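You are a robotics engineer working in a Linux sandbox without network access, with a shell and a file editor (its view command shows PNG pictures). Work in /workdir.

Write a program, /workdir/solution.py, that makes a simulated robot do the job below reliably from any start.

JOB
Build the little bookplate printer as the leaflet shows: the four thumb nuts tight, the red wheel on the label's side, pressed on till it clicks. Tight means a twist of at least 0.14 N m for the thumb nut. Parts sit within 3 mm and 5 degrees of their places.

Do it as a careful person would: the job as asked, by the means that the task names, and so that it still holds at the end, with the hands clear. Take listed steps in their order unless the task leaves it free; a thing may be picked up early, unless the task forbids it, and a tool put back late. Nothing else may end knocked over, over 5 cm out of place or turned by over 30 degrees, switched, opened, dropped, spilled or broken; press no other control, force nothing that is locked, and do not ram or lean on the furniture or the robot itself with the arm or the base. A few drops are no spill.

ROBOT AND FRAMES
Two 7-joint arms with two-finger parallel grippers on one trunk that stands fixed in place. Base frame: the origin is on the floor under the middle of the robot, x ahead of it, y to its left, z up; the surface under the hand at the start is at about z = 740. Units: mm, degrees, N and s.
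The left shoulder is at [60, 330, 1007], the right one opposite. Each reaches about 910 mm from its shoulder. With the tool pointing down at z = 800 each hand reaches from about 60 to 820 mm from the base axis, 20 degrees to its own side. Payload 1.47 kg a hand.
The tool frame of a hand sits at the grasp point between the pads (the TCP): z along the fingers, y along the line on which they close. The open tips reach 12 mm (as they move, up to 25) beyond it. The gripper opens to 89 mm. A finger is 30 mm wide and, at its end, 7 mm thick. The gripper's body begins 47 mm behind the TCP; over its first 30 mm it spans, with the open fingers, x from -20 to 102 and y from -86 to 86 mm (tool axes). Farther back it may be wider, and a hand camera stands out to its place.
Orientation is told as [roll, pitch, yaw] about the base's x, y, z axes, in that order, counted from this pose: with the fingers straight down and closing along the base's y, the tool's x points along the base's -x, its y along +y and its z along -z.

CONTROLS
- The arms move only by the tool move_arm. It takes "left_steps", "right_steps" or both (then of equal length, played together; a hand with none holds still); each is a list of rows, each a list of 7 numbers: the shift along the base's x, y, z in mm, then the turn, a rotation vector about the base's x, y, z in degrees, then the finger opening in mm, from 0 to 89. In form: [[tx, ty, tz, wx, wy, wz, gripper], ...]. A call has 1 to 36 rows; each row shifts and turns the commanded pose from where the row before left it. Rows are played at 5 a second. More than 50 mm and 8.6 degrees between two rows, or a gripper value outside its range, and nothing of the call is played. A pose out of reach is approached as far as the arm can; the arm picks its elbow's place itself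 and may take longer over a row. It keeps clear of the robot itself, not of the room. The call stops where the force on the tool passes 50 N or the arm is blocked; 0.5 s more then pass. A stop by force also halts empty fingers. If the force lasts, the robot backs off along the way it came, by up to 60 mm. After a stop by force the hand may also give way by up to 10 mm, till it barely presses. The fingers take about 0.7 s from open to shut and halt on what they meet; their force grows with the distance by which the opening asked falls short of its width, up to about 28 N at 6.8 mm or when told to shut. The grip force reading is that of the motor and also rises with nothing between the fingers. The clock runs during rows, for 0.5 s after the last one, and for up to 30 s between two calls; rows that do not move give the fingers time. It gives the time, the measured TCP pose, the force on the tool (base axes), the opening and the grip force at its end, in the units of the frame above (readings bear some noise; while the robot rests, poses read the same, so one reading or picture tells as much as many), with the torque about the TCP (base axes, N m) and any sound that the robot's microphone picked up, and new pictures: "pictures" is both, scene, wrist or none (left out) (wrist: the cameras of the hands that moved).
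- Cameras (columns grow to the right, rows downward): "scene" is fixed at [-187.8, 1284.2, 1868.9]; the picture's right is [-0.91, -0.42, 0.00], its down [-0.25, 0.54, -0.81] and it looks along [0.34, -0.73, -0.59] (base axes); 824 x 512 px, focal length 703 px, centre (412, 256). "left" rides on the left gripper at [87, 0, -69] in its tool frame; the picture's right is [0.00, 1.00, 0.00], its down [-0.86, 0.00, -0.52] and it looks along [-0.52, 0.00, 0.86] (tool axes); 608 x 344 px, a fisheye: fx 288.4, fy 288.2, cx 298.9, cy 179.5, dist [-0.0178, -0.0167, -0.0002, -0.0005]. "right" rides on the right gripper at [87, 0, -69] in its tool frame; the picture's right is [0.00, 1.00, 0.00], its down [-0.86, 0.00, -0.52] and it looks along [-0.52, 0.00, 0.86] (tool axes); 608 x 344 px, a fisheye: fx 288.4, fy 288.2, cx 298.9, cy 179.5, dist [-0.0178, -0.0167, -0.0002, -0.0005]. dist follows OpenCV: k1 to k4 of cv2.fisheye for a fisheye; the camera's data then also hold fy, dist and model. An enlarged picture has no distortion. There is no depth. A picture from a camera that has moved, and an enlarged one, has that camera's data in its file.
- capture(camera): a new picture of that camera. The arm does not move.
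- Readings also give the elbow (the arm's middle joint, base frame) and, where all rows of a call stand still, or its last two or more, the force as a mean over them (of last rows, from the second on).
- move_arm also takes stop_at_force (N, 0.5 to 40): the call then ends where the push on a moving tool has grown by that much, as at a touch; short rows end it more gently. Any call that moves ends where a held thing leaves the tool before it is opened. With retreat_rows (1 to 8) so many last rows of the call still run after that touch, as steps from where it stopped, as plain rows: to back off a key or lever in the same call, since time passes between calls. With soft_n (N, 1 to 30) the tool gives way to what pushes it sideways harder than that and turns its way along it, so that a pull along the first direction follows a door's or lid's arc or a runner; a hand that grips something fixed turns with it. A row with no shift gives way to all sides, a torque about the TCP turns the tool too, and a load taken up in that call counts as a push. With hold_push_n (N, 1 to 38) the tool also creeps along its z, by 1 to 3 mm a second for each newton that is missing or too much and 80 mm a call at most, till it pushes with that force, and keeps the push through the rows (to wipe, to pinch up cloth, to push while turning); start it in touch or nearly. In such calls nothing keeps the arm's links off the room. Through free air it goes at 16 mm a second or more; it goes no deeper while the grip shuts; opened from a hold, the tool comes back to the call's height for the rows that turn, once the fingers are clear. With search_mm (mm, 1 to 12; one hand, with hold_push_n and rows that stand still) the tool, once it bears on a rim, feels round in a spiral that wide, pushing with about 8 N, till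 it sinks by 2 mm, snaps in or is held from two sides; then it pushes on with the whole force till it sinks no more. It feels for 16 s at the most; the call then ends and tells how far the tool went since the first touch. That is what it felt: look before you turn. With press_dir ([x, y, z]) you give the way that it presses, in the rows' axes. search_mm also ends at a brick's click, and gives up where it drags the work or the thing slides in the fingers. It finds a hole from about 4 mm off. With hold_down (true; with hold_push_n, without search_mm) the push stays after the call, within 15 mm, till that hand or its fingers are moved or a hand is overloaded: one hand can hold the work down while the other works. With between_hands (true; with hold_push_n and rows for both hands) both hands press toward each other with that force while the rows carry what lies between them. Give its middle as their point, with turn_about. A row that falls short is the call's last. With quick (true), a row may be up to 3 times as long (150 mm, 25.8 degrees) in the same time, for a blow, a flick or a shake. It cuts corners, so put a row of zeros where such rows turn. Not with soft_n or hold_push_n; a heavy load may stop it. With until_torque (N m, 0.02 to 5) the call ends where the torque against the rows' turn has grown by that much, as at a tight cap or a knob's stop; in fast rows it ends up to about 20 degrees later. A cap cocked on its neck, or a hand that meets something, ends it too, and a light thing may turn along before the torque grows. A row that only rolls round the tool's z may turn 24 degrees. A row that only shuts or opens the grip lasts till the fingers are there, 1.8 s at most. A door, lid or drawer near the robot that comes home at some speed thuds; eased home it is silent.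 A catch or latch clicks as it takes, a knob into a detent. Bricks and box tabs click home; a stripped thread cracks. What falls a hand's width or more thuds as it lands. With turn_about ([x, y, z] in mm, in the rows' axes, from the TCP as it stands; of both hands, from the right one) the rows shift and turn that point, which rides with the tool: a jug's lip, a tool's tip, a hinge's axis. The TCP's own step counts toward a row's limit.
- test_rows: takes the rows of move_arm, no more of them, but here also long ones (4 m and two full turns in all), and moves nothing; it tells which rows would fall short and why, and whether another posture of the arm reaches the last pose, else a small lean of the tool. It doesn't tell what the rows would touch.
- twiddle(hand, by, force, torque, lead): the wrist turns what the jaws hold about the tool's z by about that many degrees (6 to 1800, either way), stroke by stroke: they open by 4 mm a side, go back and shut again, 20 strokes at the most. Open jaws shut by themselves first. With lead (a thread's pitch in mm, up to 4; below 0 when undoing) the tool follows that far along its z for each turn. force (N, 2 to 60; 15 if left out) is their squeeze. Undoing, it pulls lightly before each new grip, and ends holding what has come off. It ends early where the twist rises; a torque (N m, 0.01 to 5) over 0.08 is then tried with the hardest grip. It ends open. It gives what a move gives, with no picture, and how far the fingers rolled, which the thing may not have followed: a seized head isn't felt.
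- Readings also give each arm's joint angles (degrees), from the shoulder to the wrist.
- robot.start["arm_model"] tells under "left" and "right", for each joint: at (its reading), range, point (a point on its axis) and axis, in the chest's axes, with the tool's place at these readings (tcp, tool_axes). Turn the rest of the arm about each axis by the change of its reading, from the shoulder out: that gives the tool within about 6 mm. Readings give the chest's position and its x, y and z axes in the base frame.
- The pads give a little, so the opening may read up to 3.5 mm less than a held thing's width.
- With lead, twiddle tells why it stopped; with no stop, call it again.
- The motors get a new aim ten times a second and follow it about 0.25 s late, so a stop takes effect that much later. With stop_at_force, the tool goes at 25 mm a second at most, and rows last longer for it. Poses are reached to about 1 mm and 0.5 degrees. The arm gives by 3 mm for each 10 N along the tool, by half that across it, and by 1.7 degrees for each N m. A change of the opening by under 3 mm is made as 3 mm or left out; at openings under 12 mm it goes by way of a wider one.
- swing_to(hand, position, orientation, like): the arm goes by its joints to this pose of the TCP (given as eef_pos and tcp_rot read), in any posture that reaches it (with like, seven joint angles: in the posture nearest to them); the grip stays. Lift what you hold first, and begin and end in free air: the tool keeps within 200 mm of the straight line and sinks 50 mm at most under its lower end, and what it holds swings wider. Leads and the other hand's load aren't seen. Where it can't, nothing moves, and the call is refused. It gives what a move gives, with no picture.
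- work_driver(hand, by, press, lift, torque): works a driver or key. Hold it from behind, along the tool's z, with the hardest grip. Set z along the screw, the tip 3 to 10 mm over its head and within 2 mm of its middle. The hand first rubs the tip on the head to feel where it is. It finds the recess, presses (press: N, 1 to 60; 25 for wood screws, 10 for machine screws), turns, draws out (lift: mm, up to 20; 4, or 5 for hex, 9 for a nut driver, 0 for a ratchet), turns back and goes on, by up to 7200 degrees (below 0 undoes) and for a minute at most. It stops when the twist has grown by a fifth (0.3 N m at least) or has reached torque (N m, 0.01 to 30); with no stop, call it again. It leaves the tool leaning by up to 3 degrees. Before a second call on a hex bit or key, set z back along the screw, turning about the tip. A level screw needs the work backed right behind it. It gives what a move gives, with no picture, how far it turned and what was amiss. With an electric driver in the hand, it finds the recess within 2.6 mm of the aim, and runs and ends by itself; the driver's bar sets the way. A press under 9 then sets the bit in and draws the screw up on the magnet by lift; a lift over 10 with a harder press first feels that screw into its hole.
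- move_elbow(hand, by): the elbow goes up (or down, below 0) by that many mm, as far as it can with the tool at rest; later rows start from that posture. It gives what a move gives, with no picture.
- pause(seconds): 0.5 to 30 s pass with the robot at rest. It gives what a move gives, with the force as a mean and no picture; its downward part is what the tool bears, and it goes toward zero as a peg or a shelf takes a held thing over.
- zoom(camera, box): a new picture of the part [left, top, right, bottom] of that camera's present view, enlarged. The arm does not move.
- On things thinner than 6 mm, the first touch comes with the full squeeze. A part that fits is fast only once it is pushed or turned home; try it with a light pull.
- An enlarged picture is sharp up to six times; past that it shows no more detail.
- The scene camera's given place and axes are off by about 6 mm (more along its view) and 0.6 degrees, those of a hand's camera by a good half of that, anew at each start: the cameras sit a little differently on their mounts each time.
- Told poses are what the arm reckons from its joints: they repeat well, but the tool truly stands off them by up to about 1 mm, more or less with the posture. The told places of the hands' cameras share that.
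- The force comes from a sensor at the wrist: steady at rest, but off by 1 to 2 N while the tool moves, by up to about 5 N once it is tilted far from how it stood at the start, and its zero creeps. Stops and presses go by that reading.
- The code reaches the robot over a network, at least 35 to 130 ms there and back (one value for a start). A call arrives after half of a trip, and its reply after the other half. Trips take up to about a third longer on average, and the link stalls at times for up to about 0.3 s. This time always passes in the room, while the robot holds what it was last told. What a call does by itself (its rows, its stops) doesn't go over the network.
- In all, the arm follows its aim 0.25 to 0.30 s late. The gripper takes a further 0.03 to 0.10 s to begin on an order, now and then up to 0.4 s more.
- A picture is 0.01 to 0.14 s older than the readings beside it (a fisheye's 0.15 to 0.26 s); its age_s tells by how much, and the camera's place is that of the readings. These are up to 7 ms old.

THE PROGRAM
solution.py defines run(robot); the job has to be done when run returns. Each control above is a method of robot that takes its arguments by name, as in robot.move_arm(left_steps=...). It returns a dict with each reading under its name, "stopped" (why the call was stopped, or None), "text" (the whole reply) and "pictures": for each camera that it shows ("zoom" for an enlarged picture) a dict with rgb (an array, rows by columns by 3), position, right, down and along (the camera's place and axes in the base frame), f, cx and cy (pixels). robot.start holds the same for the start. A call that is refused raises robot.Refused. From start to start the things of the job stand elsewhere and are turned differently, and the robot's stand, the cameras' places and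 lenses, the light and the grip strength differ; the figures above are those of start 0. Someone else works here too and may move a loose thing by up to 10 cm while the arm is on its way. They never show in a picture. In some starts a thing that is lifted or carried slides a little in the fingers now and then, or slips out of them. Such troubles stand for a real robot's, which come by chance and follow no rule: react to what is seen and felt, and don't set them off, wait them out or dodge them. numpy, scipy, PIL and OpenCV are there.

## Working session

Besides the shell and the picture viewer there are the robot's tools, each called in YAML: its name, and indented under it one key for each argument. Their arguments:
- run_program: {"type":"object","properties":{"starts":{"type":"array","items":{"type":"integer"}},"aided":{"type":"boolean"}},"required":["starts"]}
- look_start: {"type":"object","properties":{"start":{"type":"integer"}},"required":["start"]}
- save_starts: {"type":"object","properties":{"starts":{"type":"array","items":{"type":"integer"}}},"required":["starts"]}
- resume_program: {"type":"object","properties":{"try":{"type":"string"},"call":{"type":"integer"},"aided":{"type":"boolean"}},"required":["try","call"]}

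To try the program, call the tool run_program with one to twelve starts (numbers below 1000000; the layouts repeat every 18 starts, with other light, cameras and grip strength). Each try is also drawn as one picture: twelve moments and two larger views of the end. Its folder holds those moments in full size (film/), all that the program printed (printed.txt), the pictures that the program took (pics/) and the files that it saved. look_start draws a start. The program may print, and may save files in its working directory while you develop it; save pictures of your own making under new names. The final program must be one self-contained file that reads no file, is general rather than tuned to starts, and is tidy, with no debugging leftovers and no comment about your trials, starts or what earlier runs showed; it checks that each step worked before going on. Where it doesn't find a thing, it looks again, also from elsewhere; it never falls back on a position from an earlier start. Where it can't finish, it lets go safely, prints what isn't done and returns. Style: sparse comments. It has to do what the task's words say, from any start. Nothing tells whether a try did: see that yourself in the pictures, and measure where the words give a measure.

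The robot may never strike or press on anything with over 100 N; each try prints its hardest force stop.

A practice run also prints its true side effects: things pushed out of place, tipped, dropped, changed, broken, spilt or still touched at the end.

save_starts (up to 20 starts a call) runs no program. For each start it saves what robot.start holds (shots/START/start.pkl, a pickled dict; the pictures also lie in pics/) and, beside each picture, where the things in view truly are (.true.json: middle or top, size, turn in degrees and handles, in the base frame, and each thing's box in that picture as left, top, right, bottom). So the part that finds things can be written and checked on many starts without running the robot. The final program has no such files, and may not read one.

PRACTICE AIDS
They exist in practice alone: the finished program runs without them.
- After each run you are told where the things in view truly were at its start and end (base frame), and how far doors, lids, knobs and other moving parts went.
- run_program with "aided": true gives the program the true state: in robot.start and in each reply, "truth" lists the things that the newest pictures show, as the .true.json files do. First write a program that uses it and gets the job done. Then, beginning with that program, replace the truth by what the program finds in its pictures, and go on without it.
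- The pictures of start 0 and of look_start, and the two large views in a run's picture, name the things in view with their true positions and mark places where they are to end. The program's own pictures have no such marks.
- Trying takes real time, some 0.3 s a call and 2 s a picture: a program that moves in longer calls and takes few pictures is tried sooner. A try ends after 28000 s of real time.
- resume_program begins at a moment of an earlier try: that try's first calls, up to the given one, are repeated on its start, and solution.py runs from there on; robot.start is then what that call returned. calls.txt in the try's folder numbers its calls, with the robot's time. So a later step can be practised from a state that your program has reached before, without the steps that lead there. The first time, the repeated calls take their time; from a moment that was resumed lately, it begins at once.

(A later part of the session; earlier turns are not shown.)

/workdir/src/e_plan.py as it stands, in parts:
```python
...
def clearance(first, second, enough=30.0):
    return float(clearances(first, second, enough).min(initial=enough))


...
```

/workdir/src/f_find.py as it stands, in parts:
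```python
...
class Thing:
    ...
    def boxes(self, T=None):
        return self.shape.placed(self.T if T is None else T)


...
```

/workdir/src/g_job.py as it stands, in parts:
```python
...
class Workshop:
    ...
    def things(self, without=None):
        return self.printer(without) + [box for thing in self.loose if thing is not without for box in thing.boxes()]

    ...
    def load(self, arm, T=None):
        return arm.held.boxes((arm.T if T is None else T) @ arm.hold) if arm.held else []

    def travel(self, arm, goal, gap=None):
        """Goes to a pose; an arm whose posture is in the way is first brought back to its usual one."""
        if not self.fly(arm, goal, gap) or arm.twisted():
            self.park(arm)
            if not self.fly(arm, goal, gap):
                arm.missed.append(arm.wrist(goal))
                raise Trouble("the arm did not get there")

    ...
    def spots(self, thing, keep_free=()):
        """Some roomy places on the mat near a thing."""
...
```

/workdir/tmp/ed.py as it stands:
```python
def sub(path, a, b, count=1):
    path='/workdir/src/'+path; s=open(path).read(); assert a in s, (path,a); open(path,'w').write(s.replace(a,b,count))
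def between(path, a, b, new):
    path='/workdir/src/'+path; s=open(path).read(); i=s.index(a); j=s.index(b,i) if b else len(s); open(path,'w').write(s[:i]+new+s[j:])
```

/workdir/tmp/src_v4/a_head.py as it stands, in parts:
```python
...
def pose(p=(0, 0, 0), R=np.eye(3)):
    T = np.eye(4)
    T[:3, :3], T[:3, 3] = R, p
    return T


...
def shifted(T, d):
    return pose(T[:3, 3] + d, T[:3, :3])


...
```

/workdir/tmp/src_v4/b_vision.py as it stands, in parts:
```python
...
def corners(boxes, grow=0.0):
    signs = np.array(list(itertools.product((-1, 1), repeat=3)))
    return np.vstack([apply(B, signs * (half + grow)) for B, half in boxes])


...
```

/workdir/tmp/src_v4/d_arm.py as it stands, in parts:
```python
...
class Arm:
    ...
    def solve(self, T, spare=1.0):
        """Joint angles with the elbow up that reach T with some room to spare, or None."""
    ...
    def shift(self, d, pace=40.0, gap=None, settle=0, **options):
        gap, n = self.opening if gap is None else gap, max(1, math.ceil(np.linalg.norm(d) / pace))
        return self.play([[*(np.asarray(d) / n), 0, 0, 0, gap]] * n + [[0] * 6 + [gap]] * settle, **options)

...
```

```bash
cd /workdir && grep -B42 "TROUBLE the plate does" runs/035_start61/log.txt | grep "view\|plan\|look\|====" | cut -c1-200; grep -A75 "TROUBLE the plate does" runs/035_start61/log.txt | grep "plan\|look\|====\|find\|confirm\|lay on\|in hand" | cut -c1-200; grep "check" runs/035_start61/log.txt | head -6
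```

```text
  view 76 left [542.4 -59.  913.4] 29.6
===== plate
plan plate ('8.2', array([ 445.38, -320.96,  761.  ]), 'right', array([-59.  ,   0.  ,  18.93]), array([ 0.,  0., -1.]), (70, 70), 270)
  view 77 right [ 445.5 -381.2  850.7] 69.9
look plate [ 445.5  -317.82  761.  ] [0.12 3.14 0.  ] [-0.   -0.    0.06] 0.99 True
  view 78 right [586.4  -1.9 895.3] 55.9
  view 79 right [586.4  -1.9 895.3] 55.9
  view 80 right [585.3  -3.4 895.1] 55.9
  view 81 right [585.3  -3.4 895.1] 55.9
  view 82 right [585.1  -3.  895.1] 55.9
  view 83 right [585.1  -3.  895.1] 55.9
confirm felt [438.66 -60.41 759.5 ] [ 0.09 -0.05  0.  ] 0.86 True
confirm long roller [ 600.65 -225.64  767.  ] [ 0.49 -1.21  0.  ] 0.67 True
confirm wheel [ 526.08 -432.78  770.5 ] [-0.01  0.1   0.  ] 0.86 True
confirm cap [541.23 199.03 757.  ] [ 0.1  -0.03  0.  ] 0.37 True
confirm cap [376.3  252.69 748.  ] [0.14 0.07 0.  ] 0.91 True
confirm nut [401.45 112.06 757.5 ] [0.08 0.12 0.  ] 0.94 True
confirm nut [489.34 330.14 757.5 ] [ 0.04 -0.13  0.  ] 0.98 True
confirm nut [477.05 203.28 757.5 ] [0.06 0.09 0.  ] 0.92 True
confirm nut [461.65 238.45 753.5 ] [0.04 0.08 0.  ] 0.86 True
find cap False [566.41 -81.87 837.21] [-1.   -0.07  0.07] merit 0.74 filled 0.37 share 0.28 False 2500
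find cap True [574.68 -56.22 805.61] [0.02 0.59 0.81] merit 1.31 filled 0.63 share 0.57 False 2500
check bearing [-0.11  0.27 -0.  ] [-0.    0.   -0.79] 0.89
check bearing [ 0.32  0.27 -0.01] [-0.   -0.    0.26] 0.89
check short roller [0.04 0.29 0.  ] [-0.   -0.    0.23] 0.72
check block [0.14 0.07 0.01] [-0.01 -0.   -0.23] 0.91
check block [-0.07  0.72  0.  ] [ 0.    0.01 -0.28] 0.97
check plate [ 1.77 -0.4   0.02] [-0.   -0.01 -0.28] 0.85
```

```bash
cd /workdir && python3 - <<'EOF'
import cv2,numpy as np
ims=[cv2.imread(f'runs/035_start61/v/{n:03d}.png') for n in (82,83)]
ims=[cv2.resize(i,(int(i.shape[1]*500/i.shape[0]),500)) for i in ims]
cv2.imwrite('tmp/a.png',np.hstack(ims))
EOF
grep -A220 "TROUBLE the plate does" runs/035_start61/log.txt | grep "plan\|look\|====\|find\|lay on\|in hand\|check\|drawn" | cut -c1-200; grep -B8 "TROUBLE the plate does" runs/035_start61/log.txt | grep stopped | cut -c150-500
```

```text
find cap False [566.41 -81.87 837.21] [-1.   -0.07  0.07] merit 0.74 filled 0.37 share 0.28 False 2500
find cap True [574.68 -56.22 805.61] [0.02 0.59 0.81] merit 1.31 filled 0.63 share 0.57 False 2500
find nut False [461.64 238.44 753.5 ] [-0. -0. -1.] merit 1.58 filled 0.56 share 0.86 True 763
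find plate False [534.08 150.79 766.17] [-0.11 -0.05  0.99] merit 1.51 filled 0.50 share 0.81 False 2500
plan plate ('8.8', array([534.08, 150.79, 766.17]), 'left', array([-59.  ,   0.  ,  18.93]), array([ 0.,  0., -1.]), (70, 70), 90)
look plate [534.05 151.28 764.74] [-0.03  0.48 -1.43] [-0.22  0.24  0.08] 1.00 False
in hand plate [ 0.19  0.32 -1.11] [0.02 0.26 0.27] 0.96
in hand plate [-0.34 -0.05  0.55] [ 0.1  -0.18  0.01] 1.00
lay on plate [ 0.41 -0.11  0.18]
check plate [ 1.77 -0.4   0.02] [-0.   -0.01 -0.28] 0.85
drawn plate [-0.18  0.14 -0.48] 55.9
drawn plate [-0.38 -0.16 -0.28] 55.9
check plate [ 0.4  -0.31  0.02] [-0.   -0.01  0.11] 0.86
===== felt
plan felt ('7.9', array([438.66, -60.41, 759.5 ]), 'left', array([-59.  ,   0.  ,  17.27]), array([ 0.,  0., -1.]), (66, 66), 90)
look felt [438.01 -60.13 759.5 ] [-0.65  0.28  0.  ] [-0.    0.   -0.12] 1.00 True
in hand felt [ 0.82 -0.17 -1.01] [ 0.05  0.29 -0.23] 1.00
in hand felt [-0.09 -0.01 -0.02] [-0.   -0.01 -0.01] 1.00
lay on felt [ 0.53 -0.1  -0.05]
check felt [-0.24 -0.89  0.02] [ 0.   -0.   -0.24] 0.79
===== long roller
plan long roller ('4.3', array([ 600.65, -225.64,  767.  ]), 'right', array([ 0.  ,  2.73, 15.46]), array([ 0.  , -0.17, -0.98]), (46, 46), 180)
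look long roller [ 599.47 -225.1   767.  ] [-1.18  0.54  0.  ] [-0.    0.    0.32] 0.72 True
in hand long roller [ 0.74  0.04 -0.62] [ 0.    0.31 -0.12] 0.78
check long roller [-0.15 -0.32  0.01] [-0.   -0.   -0.34] 0.82
===== cap
plan cap None
0 (right hand): the force on the tool changed by as much as was asked; the commanded pose now lies on the row's line, as far along as the tool got
```

View /workdir/tmp/a.png

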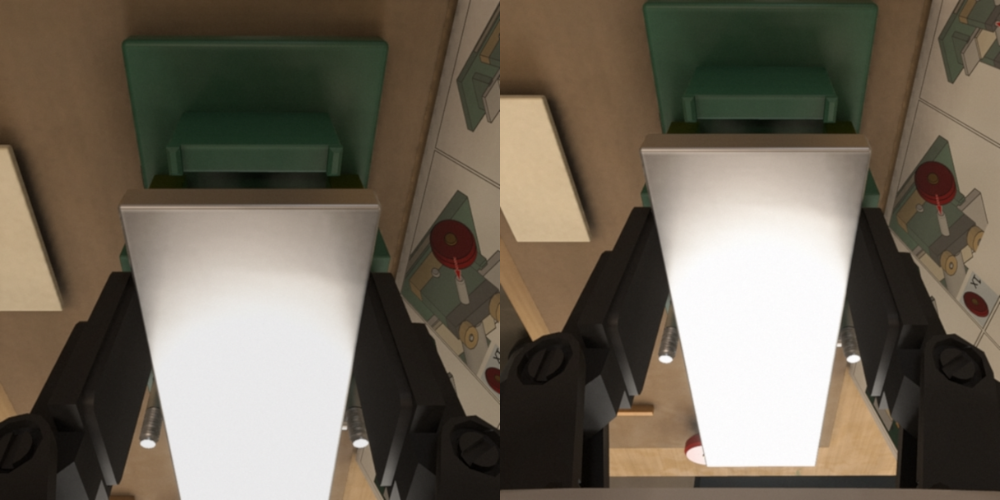

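```bash
cd /workdir && cat > tmp/p1.py <<'EOF'
import sys; sys.path.insert(0,'tmp')
from ed import *
between('g_job.py','''                tool = pose(self.spots(Thing(arm.held.kind, arm.T))[0], arm.T[:3, :3])
''','''                arm.shift(-45 * Z''','''                thing, boxes = Thing(arm.held.kind, arm.T @ arm.hold), lambda T: self.load(arm, T) + arm.boxes(T)
                foot, others = [*thing.T[:2, 3], corners(boxes(arm.T))[:, 2].min()], self.things() + self.spacers + self.bench.behind
                tools = [shifted(arm.T, spot - foot) for spot in self.spots(thing)]
                tool = max(tools, key=lambda T: clearance(boxes(T), others, 15) - 100 * (arm.solve(T) is None))
                self.travel(arm, shifted(tool, 25 * Z))
''')
EOF
python3 tmp/p1.py; sed -n '/def make_safe/,$p' src/g_job.py; ./mk.sh dev
```

```text
    def make_safe(self, arm):
        """Puts down whatever is between the fingers, and takes the hand away."""
        with contextlib.suppress(*self.failures):
            if arm.held:
                if self.on_printer(arm.T):
                    self.withdraw(arm)
                thing, boxes = Thing(arm.held.kind, arm.T @ arm.hold), lambda T: self.load(arm, T) + arm.boxes(T)
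                foot, others = [*thing.T[:2, 3], corners(boxes(arm.T))[:, 2].min()], self.things() + self.spacers + self.bench.behind
                tools = [shifted(arm.T, spot - foot) for spot in self.spots(thing)]
                tool = max(tools, key=lambda T: clearance(boxes(T), others, 15) - 100 * (arm.solve(T) is None))
                self.travel(arm, shifted(tool, 25 * Z))
                arm.shift(-45 * Z, pace=4, stop_at_force=4)
        high = self.bench.top + ROD_TOP + 45
        with contextlib.suppress(*self.failures):
            if arm.held or arm.at[2] < high:
                self.let_go(arm, min(89.0, arm.gap + 9) if arm.held else max(arm.opening, arm.gap), 30)
                arm.shift(max(0, high - arm.at[2]) * Z, pace=20)
1896 solution.py
```

run_program:
  starts: [6013,6015,6016,6017,6018,6020,6022,6023,6028,6021]

```text
start 6013: the program ran to its end; ended at 1304 s after 370 calls; force stops 0; side effects: none; picture: runs/036_start6013/film.png
truly, at the start (base frame, mm): printer base middle [535.0, -60.0, 805.0], turned -90.0 degrees; lower bearing middle [585.0, 125.0, 760.0], turned -90.0 degrees; lower bearing middle [375.0, 49.0, 760.0], turned 177.0 degrees; side block middle [575.0, 285.0, 772.0], turned -170.0 degrees; side block middle [460.0, 91.0, 772.0], turned 0.0 degrees; bearing cap middle [371.0, 360.0, 757.0], turned 113.0 degrees; bearing cap middle [466.0, 204.0, 757.0], turned -50.0 degrees; short roller middle [550.0, -300.0, 767.0], turned -90.0 degrees; long roller middle [537.0, -225.0, 767.0], turned -90.0 degrees; bed plate middle [395.0, -320.0, 761.0], turned -90.0 degrees; felt pad middle [388.0, -60.0, 759.0], turned -90.0 degrees; thumb nut middle [593.0, 210.0, 755.0], turned 132.0 degrees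; thumb nut middle [494.0, 341.0, 755.0], turned -135.0 degrees; thumb nut middle [428.0, 326.0, 755.0], turned 41.0 degrees; thumb nut middle [532.0, 202.0, 755.0], turned 116.0 degrees; hand wheel middle [565.0, -457.0, 763.0], turned 32.0 degrees
truly, at the end (base frame, mm): printer base middle [536.0, -59.0, 805.0], turned -90.0 degrees; lower bearing middle [493.0, -59.0, 774.0], turned -90.0 degrees; lower bearing middle [579.0, -60.0, 774.0], turned 90.0 degrees; side block middle [493.0, -60.0, 808.0], turned 90.0 degrees; side block middle [580.0, -60.0, 808.0], turned -90.0 degrees; bearing cap middle [494.0, -60.0, 839.0], turned 90.0 degrees; bearing cap middle [580.0, -60.0, 839.0], turned -90.0 degrees; short roller middle [537.0, -60.0, 784.0], turned -90.0 degrees; long roller middle [526.0, -60.0, 830.0], turned -90.0 degrees; bed plate middle [536.0, -60.0, 805.0], turned -90.0 degrees; felt pad middle [536.0, -60.0, 811.0], turned -90.0 degrees; thumb nut middle [493.0, -29.0, 854.0], turned 87.0 degrees; thumb nut middle [493.0, -89.0, 854.0], turned 180.0 degrees; thumb nut middle [579.0, -30.0, 854.0], turned 14.0 degrees; thumb nut middle [579.0, -90.0, 854.0], turned 84.0 degrees; hand wheel middle [461.0, -59.0, 830.0], turned -90.0 degrees
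Trouble: the fingers missed the cap
The printer is built.

start 6015: the program ran to its end; ended at 1260 s after 355 calls; force stops 0; side effects: none; picture: runs/036_start6015/film.png
truly, at the start (base frame, mm): printer base middle [485.0, -10.0, 805.0], turned -90.0 degrees; lower bearing middle [335.0, 155.0, 760.0], turned -176.0 degrees; lower bearing middle [410.0, 418.0, 760.0], turned 160.0 degrees; side block middle [511.0, 371.0, 772.0], turned 16.0 degrees; side block middle [296.0, 247.0, 772.0], turned 94.0 degrees; bearing cap middle [413.0, 272.0, 757.0], turned -49.0 degrees; bearing cap middle [546.0, 255.0, 757.0], turned 80.0 degrees; short roller middle [500.0, -250.0, 767.0], turned -90.0 degrees; long roller middle [487.0, -175.0, 767.0], turned -90.0 degrees; bed plate middle [345.0, -270.0, 761.0], turned -90.0 degrees; felt pad middle [338.0, -10.0, 759.0], turned -90.0 degrees; thumb nut middle [406.0, 340.0, 755.0], turned -13.0 degrees; thumb nut middle [481.0, 221.0, 755.0], turned 127.0 degrees; thumb nut middle [303.0, 399.0, 755.0], turned 27.0 degrees; thumb nut middle [356.0, 113.0, 755.0], turned 38.0 degrees; hand wheel middle [505.0, -375.0, 763.0], turned -112.0 degrees
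truly, at the end (base frame, mm): printer base middle [485.0, -10.0, 805.0], turned -90.0 degrees; lower bearing middle [442.0, -10.0, 774.0], turned 90.0 degrees; lower bearing middle [528.0, -10.0, 774.0], turned 91.0 degrees; side block middle [442.0, -11.0, 808.0], turned -90.0 degrees; side block middle [529.0, -11.0, 808.0], turned 90.0 degrees; bearing cap middle [529.0, -11.0, 839.0], turned -90.0 degrees; bearing cap middle [442.0, -10.0, 839.0], turned 90.0 degrees; short roller middle [487.0, -11.0, 784.0], turned -90.0 degrees; long roller middle [476.0, -11.0, 830.0], turned -90.0 degrees; bed plate middle [485.0, -9.0, 805.0], turned -91.0 degrees; felt pad middle [486.0, -9.0, 811.0], turned -90.0 degrees; thumb nut middle [528.0, 20.0, 854.0], turned -44.0 degrees; thumb nut middle [528.0, -40.0, 854.0], turned 97.0 degrees; thumb nut middle [442.0, 20.0, 854.0], turned 54.0 degrees; thumb nut middle [442.0, -40.0, 854.0], turned 9.0 degrees; hand wheel middle [410.0, -11.0, 830.0], turned 90.0 degrees
The printer is built.

start 6016: the program ran to its end; ended at 1574 s after 500 calls; force stops 0; side effects: none; picture: runs/036_start6016/film.png
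truly, at the start (base frame, mm): printer base middle [480.0, 73.0, 805.0], turned -90.0 degrees; lower bearing middle [531.0, 258.0, 760.0], turned -90.0 degrees; lower bearing middle [401.0, 379.0, 760.0], turned -90.0 degrees; side block middle [323.0, 341.0, 772.0], turned 47.0 degrees; side block middle [418.0, 267.0, 772.0], turned 2.0 degrees; bearing cap middle [317.0, 252.0, 757.0], turned -142.0 degrees; bearing cap middle [457.0, 467.0, 757.0], turned -19.0 degrees; short roller middle [495.0, -167.0, 767.0], turned -90.0 degrees; long roller middle [482.0, -92.0, 767.0], turned -90.0 degrees; bed plate middle [340.0, -186.0, 761.0], turned -90.0 degrees; felt pad middle [333.0, 74.0, 759.0], turned -90.0 degrees; thumb nut middle [536.0, 410.0, 755.0], turned 135.0 degrees; thumb nut middle [277.0, 483.0, 750.0], turned -30.0 degrees; thumb nut middle [349.0, 494.0, 755.0], turned -60.0 degrees; thumb nut middle [414.0, 214.0, 755.0], turned 34.0 degrees; hand wheel middle [536.0, -267.0, 763.0], turned 16.0 degrees
truly, at the end (base frame, mm): printer base middle [480.0, 74.0, 805.0], turned -90.0 degrees; lower bearing middle [437.0, 74.0, 774.0], turned -90.0 degrees; lower bearing middle [524.0, 74.0, 774.0], turned 89.0 degrees; side block middle [437.0, 74.0, 808.0], turned -91.0 degrees; side block middle [524.0, 74.0, 808.0], turned -90.0 degrees; bearing cap middle [524.0, 74.0, 839.0], turned -90.0 degrees; bearing cap middle [437.0, 74.0, 839.0], turned -90.0 degrees; short roller middle [481.0, 74.0, 784.0], turned -90.0 degrees; long roller middle [470.0, 74.0, 830.0], turned -90.0 degrees; bed plate middle [480.0, 75.0, 805.0], turned 90.0 degrees; felt pad middle [480.0, 74.0, 811.0], turned -90.0 degrees; thumb nut middle [523.0, 44.0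, 854.0], turned -53.0 degrees; thumb nut middle [437.0, 104.0, 854.0], turned -21.0 degrees; thumb nut middle [523.0, 104.0, 854.0], turned -119.0 degrees; thumb nut middle [437.0, 44.0, 854.0], turned 23.0 degrees; hand wheel middle [405.0, 74.0, 830.0], turned -90.0 degrees
Trouble: the plate does not go in
Trouble: the plate slipped out of the fingers
Trouble: the nut slipped out of the fingers
Trouble: the nut slipped out of the fingers
The printer is built.

start 6017: the program ran to its end; ended at 1360 s after 429 calls; force stops 0; side effects: none; picture: runs/036_start6017/film.png
truly, at the start (base frame, mm): printer base middle [635.0, 40.0, 805.0], turned -90.0 degrees; lower bearing middle [685.0, 225.0, 760.0], turned -90.0 degrees; lower bearing middle [617.0, 421.0, 760.0], turned -19.0 degrees; side block middle [685.0, 345.0, 772.0], turned -90.0 degrees; side block middle [571.0, 178.0, 772.0], turned -16.0 degrees; bearing cap middle [620.0, 345.0, 757.0], turned -90.0 degrees; bearing cap middle [566.0, 299.0, 757.0], turned -57.0 degrees; short roller middle [650.0, -200.0, 767.0], turned -90.0 degrees; long roller middle [637.0, -125.0, 767.0], turned -90.0 degrees; bed plate middle [495.0, -220.0, 761.0], turned -90.0 degrees; felt pad middle [488.0, 40.0, 759.0], turned -90.0 degrees; thumb nut middle [521.0, 400.0, 755.0], turned -76.0 degrees; thumb nut middle [487.0, 223.0, 755.0], turned 150.0 degrees; thumb nut middle [460.0, 158.0, 755.0], turned 74.0 degrees; thumb nut middle [426.0, 267.0, 746.0], turned 91.0 degrees; hand wheel middle [583.0, -310.0, 763.0], turned -99.0 degrees
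truly, at the end (base frame, mm): printer base middle [636.0, 40.0, 805.0], turned -90.0 degrees; lower bearing middle [593.0, 41.0, 774.0], turned -90.0 degrees; lower bearing middle [679.0, 39.0, 774.0], turned -90.0 degrees; side block middle [593.0, 41.0, 808.0], turned 90.0 degrees; side block middle [679.0, 40.0, 808.0], turned -90.0 degrees; bearing cap middle [592.0, 41.0, 839.0], turned 89.0 degrees; bearing cap middle [679.0, 41.0, 839.0], turned -90.0 degrees; short roller middle [637.0, 40.0, 784.0], turned -90.0 degrees; long roller middle [626.0, 41.0, 830.0], turned -90.0 degrees; bed plate middle [636.0, 40.0, 805.0], turned -90.0 degrees; felt pad middle [636.0, 40.0, 811.0], turned -90.0 degrees; thumb nut middle [679.0, 10.0, 854.0], turned -96.0 degrees; thumb nut middle [679.0, 70.0, 854.0], turned 135.0 degrees; thumb nut middle [593.0, 10.0, 854.0], turned 129.0 degrees; thumb nut middle [593.0, 70.0, 854.0], turned 85.0 degrees; hand wheel middle [561.0, 41.0, 830.0], turned -90.0 degrees
Trouble: the plate does not go in
Trouble: the nut slipped out of the fingers
Trouble: the nut slipped out of the fingers
The printer is built.

start 6018: the program ran to its end; ended at 1360 s after 397 calls; force stops 0; side effects: none; picture: runs/036_start6018/film.png
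truly, at the start (base frame, mm): printer base middle [546.0, -89.0, 805.0], turned -90.0 degrees; lower bearing middle [634.0, 123.0, 760.0], turned -90.0 degrees; lower bearing middle [500.0, 281.0, 760.0], turned -113.0 degrees; side block middle [515.0, 362.0, 772.0], turned -163.0 degrees; side block middle [653.0, 221.0, 772.0], turned 93.0 degrees; bearing cap middle [627.0, 312.0, 757.0], turned -155.0 degrees; bearing cap middle [410.0, 81.0, 757.0], turned 36.0 degrees; short roller middle [600.0, -302.0, 767.0], turned -90.0 degrees; long roller middle [587.0, -227.0, 767.0], turned -90.0 degrees; bed plate middle [445.0, -323.0, 761.0], turned -90.0 degrees; felt pad middle [437.0, -63.0, 759.0], turned -90.0 degrees; thumb nut middle [422.0, 344.0, 755.0], turned -131.0 degrees; thumb nut middle [502.0, 193.0, 755.0], turned 5.0 degrees; thumb nut middle [515.0, 95.0, 755.0], turned -140.0 degrees; thumb nut middle [577.0, 49.0, 755.0], turned 53.0 degrees; hand wheel middle [591.0, -466.0, 763.0], turned 118.0 degrees
truly, at the end (base frame, mm): printer base middle [547.0, -89.0, 805.0], turned -90.0 degrees; lower bearing middle [504.0, -88.0, 774.0], turned -91.0 degrees; lower bearing middle [590.0, -89.0, 774.0], turned 90.0 degrees; side block middle [591.0, -90.0, 808.0], turned 89.0 degrees; side block middle [504.0, -89.0, 808.0], turned -91.0 degrees; bearing cap middle [503.0, -89.0, 839.0], turned 90.0 degrees; bearing cap middle [591.0, -90.0, 839.0], turned 90.0 degrees; short roller middle [547.0, -89.0, 784.0], turned -91.0 degrees; long roller middle [537.0, -89.0, 830.0], turned -91.0 degrees; bed plate middle [547.0, -90.0, 805.0], turned 89.0 degrees; felt pad middle [548.0, -89.0, 811.0], turned -91.0 degrees; thumb nut middle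 [590.0, -59.0, 854.0], turned -161.0 degrees; thumb nut middle [504.0, -59.0, 854.0], turned -24.0 degrees; thumb nut middle [504.0, -119.0, 854.0], turned -158.0 degrees; thumb nut middle [590.0, -119.0, 854.0], turned 84.0 degrees; hand wheel middle [472.0, -88.0, 830.0], turned -91.0 degrees
Trouble: the nut slipped out of the fingers
The printer is built.

start 6020: the program ran to its end; ended at 1326 s after 407 calls; force stops 0; side effects: none; picture: runs/036_start6020/film.png
truly, at the start (base frame, mm): printer base middle [502.0, 28.0, 805.0], turned -83.0 degrees; lower bearing middle [580.0, 204.0, 760.0], turned 120.0 degrees; lower bearing middle [387.0, 466.0, 760.0], turned 36.0 degrees; side block middle [495.0, 421.0, 772.0], turned -72.0 degrees; side block middle [518.0, 207.0, 772.0], turned -94.0 degrees; bearing cap middle [468.0, 309.0, 757.0], turned -26.0 degrees; bearing cap middle [537.0, 316.0, 757.0], turned -84.0 degrees; short roller middle [546.0, -196.0, 767.0], turned -90.0 degrees; long roller middle [534.0, -121.0, 767.0], turned -90.0 degrees; bed plate middle [391.0, -215.0, 761.0], turned -90.0 degrees; felt pad middle [385.0, 45.0, 759.0], turned -90.0 degrees; thumb nut middle [325.0, 308.0, 752.0], turned -86.0 degrees; thumb nut middle [456.0, 226.0, 755.0], turned -19.0 degrees; thumb nut middle [331.0, 367.0, 751.0], turned -56.0 degrees; thumb nut middle [365.0, 170.0, 755.0], turned -94.0 degrees; hand wheel middle [477.0, -360.0, 763.0], turned 47.0 degrees
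truly, at the end (base frame, mm): printer base middle [502.0, 28.0, 805.0], turned -83.0 degrees; lower bearing middle [459.0, 23.0, 774.0], turned 97.0 degrees; lower bearing middle [545.0, 34.0, 774.0], turned -83.0 degrees; side block middle [460.0, 23.0, 808.0], turned -83.0 degrees; side block middle [546.0, 33.0, 808.0], turned -83.0 degrees; bearing cap middle [546.0, 34.0, 839.0], turned -83.0 degrees; bearing cap middle [459.0, 24.0, 839.0], turned -83.0 degrees; short roller middle [503.0, 28.0, 784.0], turned -83.0 degrees; long roller middle [493.0, 27.0, 830.0], turned -83.0 degrees; bed plate middle [502.0, 27.0, 805.0], turned -83.0 degrees; felt pad middle [502.0, 28.0, 811.0], turned -83.0 degrees; thumb nut middle [456.0, 53.0, 854.0], turned 74.0 degrees; thumb nut middle [463.0, -7.0, 854.0], turned -59.0 degrees; thumb nut middle [549.0, 4.0, 854.0], turned -170.0 degrees; thumb nut middle [541.0, 63.0, 854.0], turned -91.0 degrees; hand wheel middle [428.0, 20.0, 830.0], turned 97.0 degrees
Trouble: the bearing slipped out of the fingers
Trouble: the long roller is not where it was
The printer is built.

start 6022: the program ran to its end; ended at 1247 s after 334 calls; force stops 0; side effects: none; picture: runs/036_start6022/film.png
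truly, at the start (base frame, mm): printer base middle [582.0, 129.0, 805.0], turned -90.0 degrees; lower bearing middle [623.0, 288.0, 760.0], turned -45.0 degrees; lower bearing middle [502.0, 434.0, 760.0], turned -90.0 degrees; side block middle [624.0, 424.0, 772.0], turned 65.0 degrees; side block middle [567.0, 314.0, 772.0], turned -90.0 degrees; bearing cap middle [567.0, 434.0, 757.0], turned -90.0 degrees; bearing cap middle [477.0, 281.0, 757.0], turned -84.0 degrees; short roller middle [597.0, -111.0, 767.0], turned -90.0 degrees; long roller middle [585.0, -36.0, 767.0], turned -90.0 degrees; bed plate middle [442.0, -131.0, 761.0], turned -90.0 degrees; felt pad middle [435.0, 129.0, 759.0], turned -90.0 degrees; thumb nut middle [436.0, 541.0, 755.0], turned -169.0 degrees; thumb nut middle [393.0, 273.0, 755.0], turned 179.0 degrees; thumb nut middle [483.0, 524.0, 755.0], turned 53.0 degrees; thumb nut middle [380.0, 360.0, 751.0], turned 33.0 degrees; hand wheel middle [647.0, -217.0, 763.0], turned 157.0 degrees
truly, at the end (base frame, mm): printer base middle [582.0, 129.0, 805.0], turned -90.0 degrees; lower bearing middle [539.0, 130.0, 774.0], turned 90.0 degrees; lower bearing middle [626.0, 130.0, 774.0], turned 90.0 degrees; side block middle [626.0, 130.0, 808.0], turned -90.0 degrees; side block middle [539.0, 130.0, 808.0], turned 90.0 degrees; bearing cap middle [626.0, 130.0, 839.0], turned 90.0 degrees; bearing cap middle [540.0, 130.0, 839.0], turned -91.0 degrees; short roller middle [583.0, 130.0, 784.0], turned -90.0 degrees; long roller middle [573.0, 130.0, 830.0], turned -90.0 degrees; bed plate middle [583.0, 130.0, 805.0], turned -90.0 degrees; felt pad middle [583.0, 130.0, 811.0], turned -90.0 degrees; thumb nut middle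 [539.0, 100.0, 854.0], turned 144.0 degrees; thumb nut middle [625.0, 99.0, 854.0], turned 164.0 degrees; thumb nut middle [625.0, 159.0, 854.0], turned 8.0 degrees; thumb nut middle [539.0, 160.0, 854.0], turned 8.0 degrees; hand wheel middle [507.0, 131.0, 830.0], turned -90.0 degrees
The printer is built.

start 6023: the program ran to its end; ended at 1271 s after 371 calls; force stops 0; side effects: none; picture: runs/036_start6023/film.png
truly, at the start (base frame, mm): printer base middle [585.0, -10.0, 805.0], turned -90.0 degrees; lower bearing middle [484.0, 239.0, 760.0], turned -43.0 degrees; lower bearing middle [547.0, 399.0, 760.0], turned 155.0 degrees; side block middle [601.0, 309.0, 772.0], turned -76.0 degrees; side block middle [555.0, 169.0, 772.0], turned -79.0 degrees; bearing cap middle [451.0, 307.0, 757.0], turned -8.0 degrees; bearing cap middle [373.0, 233.0, 748.0], turned 93.0 degrees; short roller middle [600.0, -250.0, 767.0], turned -90.0 degrees; long roller middle [587.0, -175.0, 767.0], turned -90.0 degrees; bed plate middle [445.0, -270.0, 761.0], turned -90.0 degrees; felt pad middle [438.0, -10.0, 759.0], turned -90.0 degrees; thumb nut middle [403.0, 353.0, 755.0], turned 177.0 degrees; thumb nut middle [448.0, 102.0, 755.0], turned -160.0 degrees; thumb nut middle [378.0, 115.0, 752.0], turned -95.0 degrees; thumb nut middle [528.0, 309.0, 755.0], turned -31.0 degrees; hand wheel middle [602.0, -422.0, 763.0], turned 92.0 degrees
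truly, at the end (base frame, mm): printer base middle [585.0, -10.0, 805.0], turned -90.0 degrees; lower bearing middle [629.0, -10.0, 774.0], turned -90.0 degrees; lower bearing middle [543.0, -9.0, 774.0], turned 90.0 degrees; side block middle [543.0, -9.0, 808.0], turned -90.0 degrees; side block middle [629.0, -10.0, 808.0], turned -90.0 degrees; bearing cap middle [629.0, -10.0, 839.0], turned -90.0 degrees; bearing cap middle [542.0, -9.0, 839.0], turned 90.0 degrees; short roller middle [587.0, -10.0, 784.0], turned -91.0 degrees; long roller middle [576.0, -9.0, 830.0], turned -90.0 degrees; bed plate middle [586.0, -9.0, 805.0], turned -90.0 degrees; felt pad middle [586.0, -10.0, 811.0], turned -90.0 degrees; thumb nut middle [542.0, -40.0, 854.0], turned 147.0 degrees; thumb nut middle [628.0, -40.0, 854.0], turned -174.0 degrees; thumb nut middle [542.0, 20.0, 854.0], turned 127.0 degrees; thumb nut middle [628.0, 20.0, 854.0], turned -53.0 degrees; hand wheel middle [510.0, -9.0, 830.0], turned -90.0 degrees
Trouble: the cap slipped out of the fingers
The printer is built.

start 6028: the program ran to its end; ended at 1195 s after 332 calls; force stops 0; side effects: none; picture: runs/036_start6028/film.png
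truly, at the start (base frame, mm): printer base middle [635.0, 90.0, 805.0], turned -90.0 degrees; lower bearing middle [554.0, 399.0, 760.0], turned 116.0 degrees; lower bearing middle [510.0, 228.0, 760.0], turned 93.0 degrees; side block middle [681.0, 493.0, 772.0], turned -100.0 degrees; side block middle [620.0, 275.0, 772.0], turned -90.0 degrees; bearing cap middle [683.0, 365.0, 757.0], turned -83.0 degrees; bearing cap middle [564.0, 247.0, 757.0], turned 54.0 degrees; short roller middle [650.0, -150.0, 767.0], turned -90.0 degrees; long roller middle [637.0, -75.0, 767.0], turned -90.0 degrees; bed plate middle [495.0, -170.0, 761.0], turned -90.0 degrees; felt pad middle [488.0, 90.0, 759.0], turned -90.0 degrees; thumb nut middle [578.0, 314.0, 755.0], turned 90.0 degrees; thumb nut middle [504.0, 519.0, 755.0], turned -68.0 degrees; thumb nut middle [528.0, 323.0, 755.0], turned 96.0 degrees; thumb nut middle [592.0, 475.0, 755.0], turned -168.0 degrees; hand wheel middle [600.0, -269.0, 763.0], turned 57.0 degrees
truly, at the end (base frame, mm): printer base middle [636.0, 90.0, 805.0], turned -90.0 degrees; lower bearing middle [679.0, 90.0, 774.0], turned 89.0 degrees; lower bearing middle [593.0, 90.0, 774.0], turned 90.0 degrees; side block middle [679.0, 90.0, 808.0], turned 90.0 degrees; side block middle [593.0, 91.0, 808.0], turned -90.0 degrees; bearing cap middle [593.0, 91.0, 839.0], turned -91.0 degrees; bearing cap middle [679.0, 90.0, 839.0], turned -90.0 degrees; short roller middle [636.0, 90.0, 784.0], turned -90.0 degrees; long roller middle [626.0, 91.0, 830.0], turned -90.0 degrees; bed plate middle [635.0, 91.0, 805.0], turned -90.0 degrees; felt pad middle [635.0, 91.0, 811.0], turned -90.0 degrees; thumb nut middle [593.0, 60.0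, 854.0], turned 60.0 degrees; thumb nut middle [679.0, 120.0, 854.0], turned -113.0 degrees; thumb nut middle [679.0, 60.0, 854.0], turned 82.0 degrees; thumb nut middle [593.0, 120.0, 854.0], turned 142.0 degrees; hand wheel middle [560.0, 91.0, 830.0], turned 90.0 degrees
The printer is built.

start 6021: the program ran to its end; ended at 1439 s after 447 calls; force stops 0; side effects: none; picture: runs/036_start6021/film.png
truly, at the start (base frame, mm): printer base middle [490.0, -35.0, 805.0], turned 89.0 degrees; lower bearing middle [442.0, 334.0, 760.0], turned 100.0 degrees; lower bearing middle [339.0, 410.0, 760.0], turned -34.0 degrees; side block middle [517.0, 387.0, 772.0], turned 73.0 degrees; side block middle [470.0, 175.0, 772.0], turned -90.0 degrees; bearing cap middle [357.0, 88.0, 757.0], turned 180.0 degrees; bearing cap middle [405.0, 175.0, 757.0], turned -90.0 degrees; short roller middle [500.0, -250.0, 767.0], turned -90.0 degrees; long roller middle [487.0, -175.0, 767.0], turned -90.0 degrees; bed plate middle [345.0, -270.0, 761.0], turned -90.0 degrees; felt pad middle [338.0, -10.0, 759.0], turned -90.0 degrees; thumb nut middle [414.0, 257.0, 755.0], turned 99.0 degrees; thumb nut middle [370.0, 270.0, 755.0], turned -21.0 degrees; thumb nut middle [355.0, 135.0, 755.0], turned -146.0 degrees; thumb nut middle [518.0, 175.0, 755.0], turned 23.0 degrees; hand wheel middle [527.0, -431.0, 763.0], turned 133.0 degrees
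truly, at the end (base frame, mm): printer base middle [444.0, -36.0, 805.0], turned 90.0 degrees; lower bearing middle [401.0, -36.0, 774.0], turned 89.0 degrees; lower bearing middle [487.0, -36.0, 774.0], turned -90.0 degrees; side block middle [487.0, -37.0, 808.0], turned -90.0 degrees; side block middle [400.0, -36.0, 808.0], turned -90.0 degrees; bearing cap middle [400.0, -36.0, 839.0], turned -90.0 degrees; bearing cap middle [487.0, -37.0, 839.0], turned -90.0 degrees; short roller middle [445.0, -36.0, 784.0], turned -90.0 degrees; long roller middle [454.0, -37.0, 830.0], turned 90.0 degrees; bed plate middle [443.0, -37.0, 805.0], turned -90.0 degrees; felt pad middle [444.0, -36.0, 811.0], turned -90.0 degrees; thumb nut middle [487.0, -6.0, 854.0], turned 70.0 degrees; thumb nut middle [401.0, -6.0, 854.0], turned -33.0 degrees; thumb nut middle [401.0, -66.0, 854.0], turned -158.0 degrees; thumb nut middle [487.0, -66.0, 854.0], turned -81.0 degrees; hand wheel middle [519.0, -37.0, 830.0], turned -90.0 degrees
Trouble: the long roller does not go in
The printer is built.
```

```bash
cd /workdir && for s in 6016 6017; do grep -B42 "TROUBLE the plate does" runs/036_start$s/log.txt | grep "plan\|look\|in hand\|stopped\|lay on" | cut -c1-150; done;  grep -B42 "TROUBLE the long roller does" runs/036_start6021/log.txt | grep "plan\|look\|in hand\|stopped\|lower\|view" | cut -c1-170; grep -h "in hand plate" runs/03[0-6]*/log.txt | awk '{gsub(/\[/,"");print $4}' | sort -n | tr '\n' ' '
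```

```text
in hand plate [ 2.89 -0.09 -0.53] [ 0.06 -0.32 -0.1 ] 0.95
in hand plate [ 0.08  0.07 -0.02] [-0.05  0.04  0.06] 0.95
    304.9 l [479.9  17.8 833.5] yaw 89.9 [0.2 0.3] F [-0.3 -0.5 -2.7] M [-0.22  0.   -0.03] gap 55.9 q [  2  24  37 114 -19  48 -40] stopped in row 4 
lay on plate [0.21 0.28 8.57]
in hand plate [-0.04 -0.06  0.09] [ 0.01  0.02 -0.07] 0.93
in hand plate [ 0.01  0.07 -0.02] [-0.03 -0.    0.05] 0.96
    317.8 l [480.  18. 834.] yaw 89.3 [0.  0.5] F [ 0.1 -1.2 -2.8] M [-0.26  0.07 -0.05] gap 55.9 q [  2  24  37 114 -19  47 -41] stopped in row 3 (le
lay on plate [-0.31  0.12  8.42]
in hand plate [ 0.1  -0.07  0.01] [ 0.01  0.1  -0.03] 0.95
    327.7 l [480.1  18.4 851.6] yaw 89.9 [0.2 0. ] F [ 0.4 -0.1 -2. ] M [-0.12  0.06  0.  ] gap 55.9 q [  2  22  37 113 -17  50 -42] stopped in row 10
plan plate ('7.9', array([ 495.9 , -219.69,  761.  ]), 'left', array([-59.  ,   0.  ,  18.93]), array([ 0.,  0., -1.]), (70, 70), 90)
look plate [ 495.12 -219.98  761.  ] [-0.78 -0.29  0.  ] [ 0.   -0.    0.19] 1.00 True
in hand plate [-0.75  0.24 -0.23] [-0.02  0.06  0.22] 0.91
    234.9 l [635.2  96.8 851.6] yaw 90.2 [-0.1 -0.1] F [ 0.3  0.1 -1.8] M [0.15 0.02 0.01] gap 56.2 q [ 22  36   0  86   0  58 -67] stopped in row 11 
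in hand plate [-0.24  0.09 -0.14] [0.05 0.13 0.01] 0.94
    242.0 l [635.3  96.4 851.4] yaw 90.2 [ 0.  -0.3] F [ 0.6 -0.6 -1.6] M [0.17 0.02 0.02] gap 56.2 q [ 21  36   1  86  -1  58 -67] stopped in row 10 
in hand plate [ 0.13 -0.01  0.02] [-0.05 -0.06 -0.02] 0.95
    249.3 l [635.4  96.9 851.1] yaw 90.1 [0.3 0.1] F [ 0.5 -0.2 -1.4] M [0.15 0.07 0.01] gap 56.2 q [ 21  36   2  86  -1  58 -67] stopped in row 10 (l
plan long roller ('4.6', array([ 501.02, -175.87,  765.  ]), 'left', array([ 0. ,  0. , 15.7]), array([ 0.,  0., -1.]), (46, 46), 180)
  view 65 left [ 500.4 -175.7  850.2] 45.6
look long roller [ 498.87 -174.79  767.  ] [-2.15  1.08  2.  ] [ 0.    0.   -0.99] 0.74 True
  view 66 left [443.9 -35.2 904.3] 31.6
  view 67 left [443.9 -35.2 904.3] 31.6
in hand long roller [-2.02  0.11  1.34] [-0.   -1.32  0.3 ] 0.84
    480.9 l [446.8 -36.1 860.2] yaw 180.4 [0.1 1.2] F [ 0.2 -0.3 -4.5] M [ 0.04  0.03 -0.01] gap 32.0 q [ 50  18  -7 112   2  49  43] stopped in row 11 (left hand): the f
lower long roller 12.8
lower long roller 12.8
  view 68 left [446.7 -35.8 906.3] 31.6
  view 69 left [446.7 -35.8 906.3] 31.6
in hand long roller [-0.21  0.03 -0.03] [ 0.    1.49 -0.14] 0.79
    488.5 l [447.7 -36.7 861. ] yaw 179.9 [-0.2 -0.4] F [ 0.2 -0.1 -3.3] M [0.06 0.04 0.  ] gap 32.0 q [ 49  19  -6 110   3  51  41] stopped in row 10 (left hand): the fo
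lower long roller 13.7
lower long roller 13.7
  view 70 left [446.9 -36.2 904.8] 31.6
  view 71 left [446.9 -36.2 904.8] 31.6
in hand long roller [-0.12 -0.    0.07] [-0.    0.34 -0.03] 0.81
    496.1 l [447.4 -36.4 860.6] yaw 179.8 [ 0.1 -0. ] F [ 0.2 -0.6 -3.8] M [-0.03 -0.05 -0.03] gap 31.6 q [ 49  19  -6 111   2  50  42] stopped in row 10 (left hand): the
lower long roller 13.2
lower long roller 13.2
-4.75 -1.03 -0.99 -0.84 -0.83 -0.78 -0.77 -0.75 -0.74 -0.69 -0.68 -0.62 -0.61 -0.6 -0.6 -0.57 -0.56 -0.56 -0.47 -0.39 -0.38 -0.36 -0.35 -0.34 -0.34 -0.33 -0.31 -0.31 -0.3 -0.3 -0.27 -0.24 -0.24 -0.23 -0.21 -0.18 -0.16 -0.12 -0.12 -0.12 -0.12 -0.11 -0.1 -0.1 -0.09 -0.08 -0.08 -0.07 -0.07 -0.06 -0.05 -0.05 -0.05 -0.04 -0.04 -0.04 -0.03 -0.03 -0.02 -0.02 -0.01 0. 0.01 0.02 0.02 0.02 0.03 0.04 0.04 0.05 0.05 0.05 0.06 0.07 0.07 0.07 0.07 0.07 0.08 0.08 0.08 0.08 0.09 0.09 0.09 0.1 0.1 0.13 0.13 0.14 0.14 0.15 0.16 0.17 0.18 0.18 0.19 0.22 0.24 0.26 0.29 0.3 0.35 0.5 0.52 0.52 0.54 0.58 0.69 0.85 0.95 0.97 1. 1.14 1.23 1.35 2.01 2.42 2.47 2.52 2.52 2.6 2.61 2.63 2.83 2.89 3.17 4.45 
```

```bash
cd /workdir && grep -h "in hand long roller\|in hand short roller" runs/03[0-6]*/log.txt | awk '{gsub(/\[/,"");print $3,$5}' | sort -k1,1 -k2,2n | tr '\n' ' ' | sed 's/long//g; s/short/s/g'; echo; grep -h "^lower .* roller" runs/03[0-6]*/log.txt | awk '{print $2,$4}' | sort -k1,1 -k2,2n | uniq -c | tr '\n' ' '; python3 - <<'EOF'
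import cv2,numpy as np
ims=[cv2.imread(f'/workdir/runs/036_start6021/v/{n:03d}.png') for n in (65,70,71)]
ims=[cv2.resize(i,(int(i.shape[1]*450/i.shape[0]),450)) for i in ims]
cv2.imwrite('/workdir/tmp/a.png',np.hstack(ims))
EOF
grep -A200 "TROUBLE the long roller does" runs/036_start6021/log.txt | grep "long roller" | grep -v settle | cut -c1-170
```

```text
 -2.02  -1.14  -0.59  -0.21  -0.17  -0.14  -0.12  -0.01  -0.01  0.01  0.06  0.08  0.11  0.23  0.23  0.23  0.26  0.29  0.31  0.31  0.33  0.38  0.4  0.4  0.4  0.43  0.43  0.46  0.49  0.49  0.52  0.53  0.56  0.57  0.6  0.6  0.6  0.66  0.66  0.66  0.7  0.71  0.74  0.75  0.76  0.84  1.06  1.07  1.14  1.24  1.25  1.31  1.34  1.35  1.46  1.59  2.15 s -0.7 s -0.65 s -0.64 s -0.54 s -0.39 s -0.19 s -0.07 s -0.05 s -0. s 0.04 s 0.05 s 0.3 s 0.39 s 0.41 s 0.43 s 0.44 s 0.45 s 0.46 s 0.52 s 0.53 s 0.55 s 0.6 s 0.62 s 0.66 s 0.67 s 0.69 s 0.72 s 0.73 s 0.73 s 0.74 s 0.77 s 0.77 s 0.8 s 0.81 s 0.85 s 0.87 s 0.89 s 0.93 s 0.98 s 1.02 s 1.03 s 1.05 s 1.05 s 1.08 s 1.19 s 1.26 s 1.45 s 1.45 s 1.47 s 1.53 s 1.56 s 1.73 s 2.01 
      2 long 0.3       4 long 0.7       6 long 0.9       4 long 1.1       8 long 1.3       8 long 1.4      12 long 1.5      10 long 1.6      12 long 1.7       4 long 1.8      10 long 1.9       2 long 2.0       6 long 2.1       8 long 2.2       2 long 2.3       2 long 2.4       2 long 2.6       2 long 2.8       2 long 12.8       2 long 13.2       2 long 13.3       2 long 13.4       2 long 13.7       2 short 0.5       4 short 0.6       2 short 0.7       4 short 1.0       2 short 1.1       4 short 1.3       6 short 1.4       4 short 1.5       2 short 1.6       8 short 1.7       8 short 1.8      12 short 1.9       8 short 2.0       6 short 2.1       6 short 2.2       2 short 2.3       2 short 2.4       8 short 2.5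       6 short 2.6       4 short 2.8       2 short 2.9       2 short 3.3       2 short 3.9 TROUBLE the long roller does not go in
find long roller False [ 483.17 -220.4   765.  ] [0. 0. 1.] merit 1.45 filled 0.58 share 0.70 True 2500
confirm long roller [446.69 -37.   826.26] [ 1.69 -0.89 -4.24] 0.27 True
plan long roller ('2.0', array([ 483.17, -220.4 ,  765.  ]), 'right', array([ 0. ,  0. , 15.7]), array([ 0.,  0., -1.]), (46, 46), 180)
look long roller [ 482.79 -221.27  765.  ] [-0.38 -0.87  0.  ] [ 0.   -0.    0.26] 0.67 True
in hand long roller [ 0.01  0.03 -0.65] [ 0.   -0.37  0.18] 0.70
lower long roller 1.4
lower long roller 1.4
check long roller [-0.41 -0.98  0.02] [0.  0.  0.3] 0.64
```

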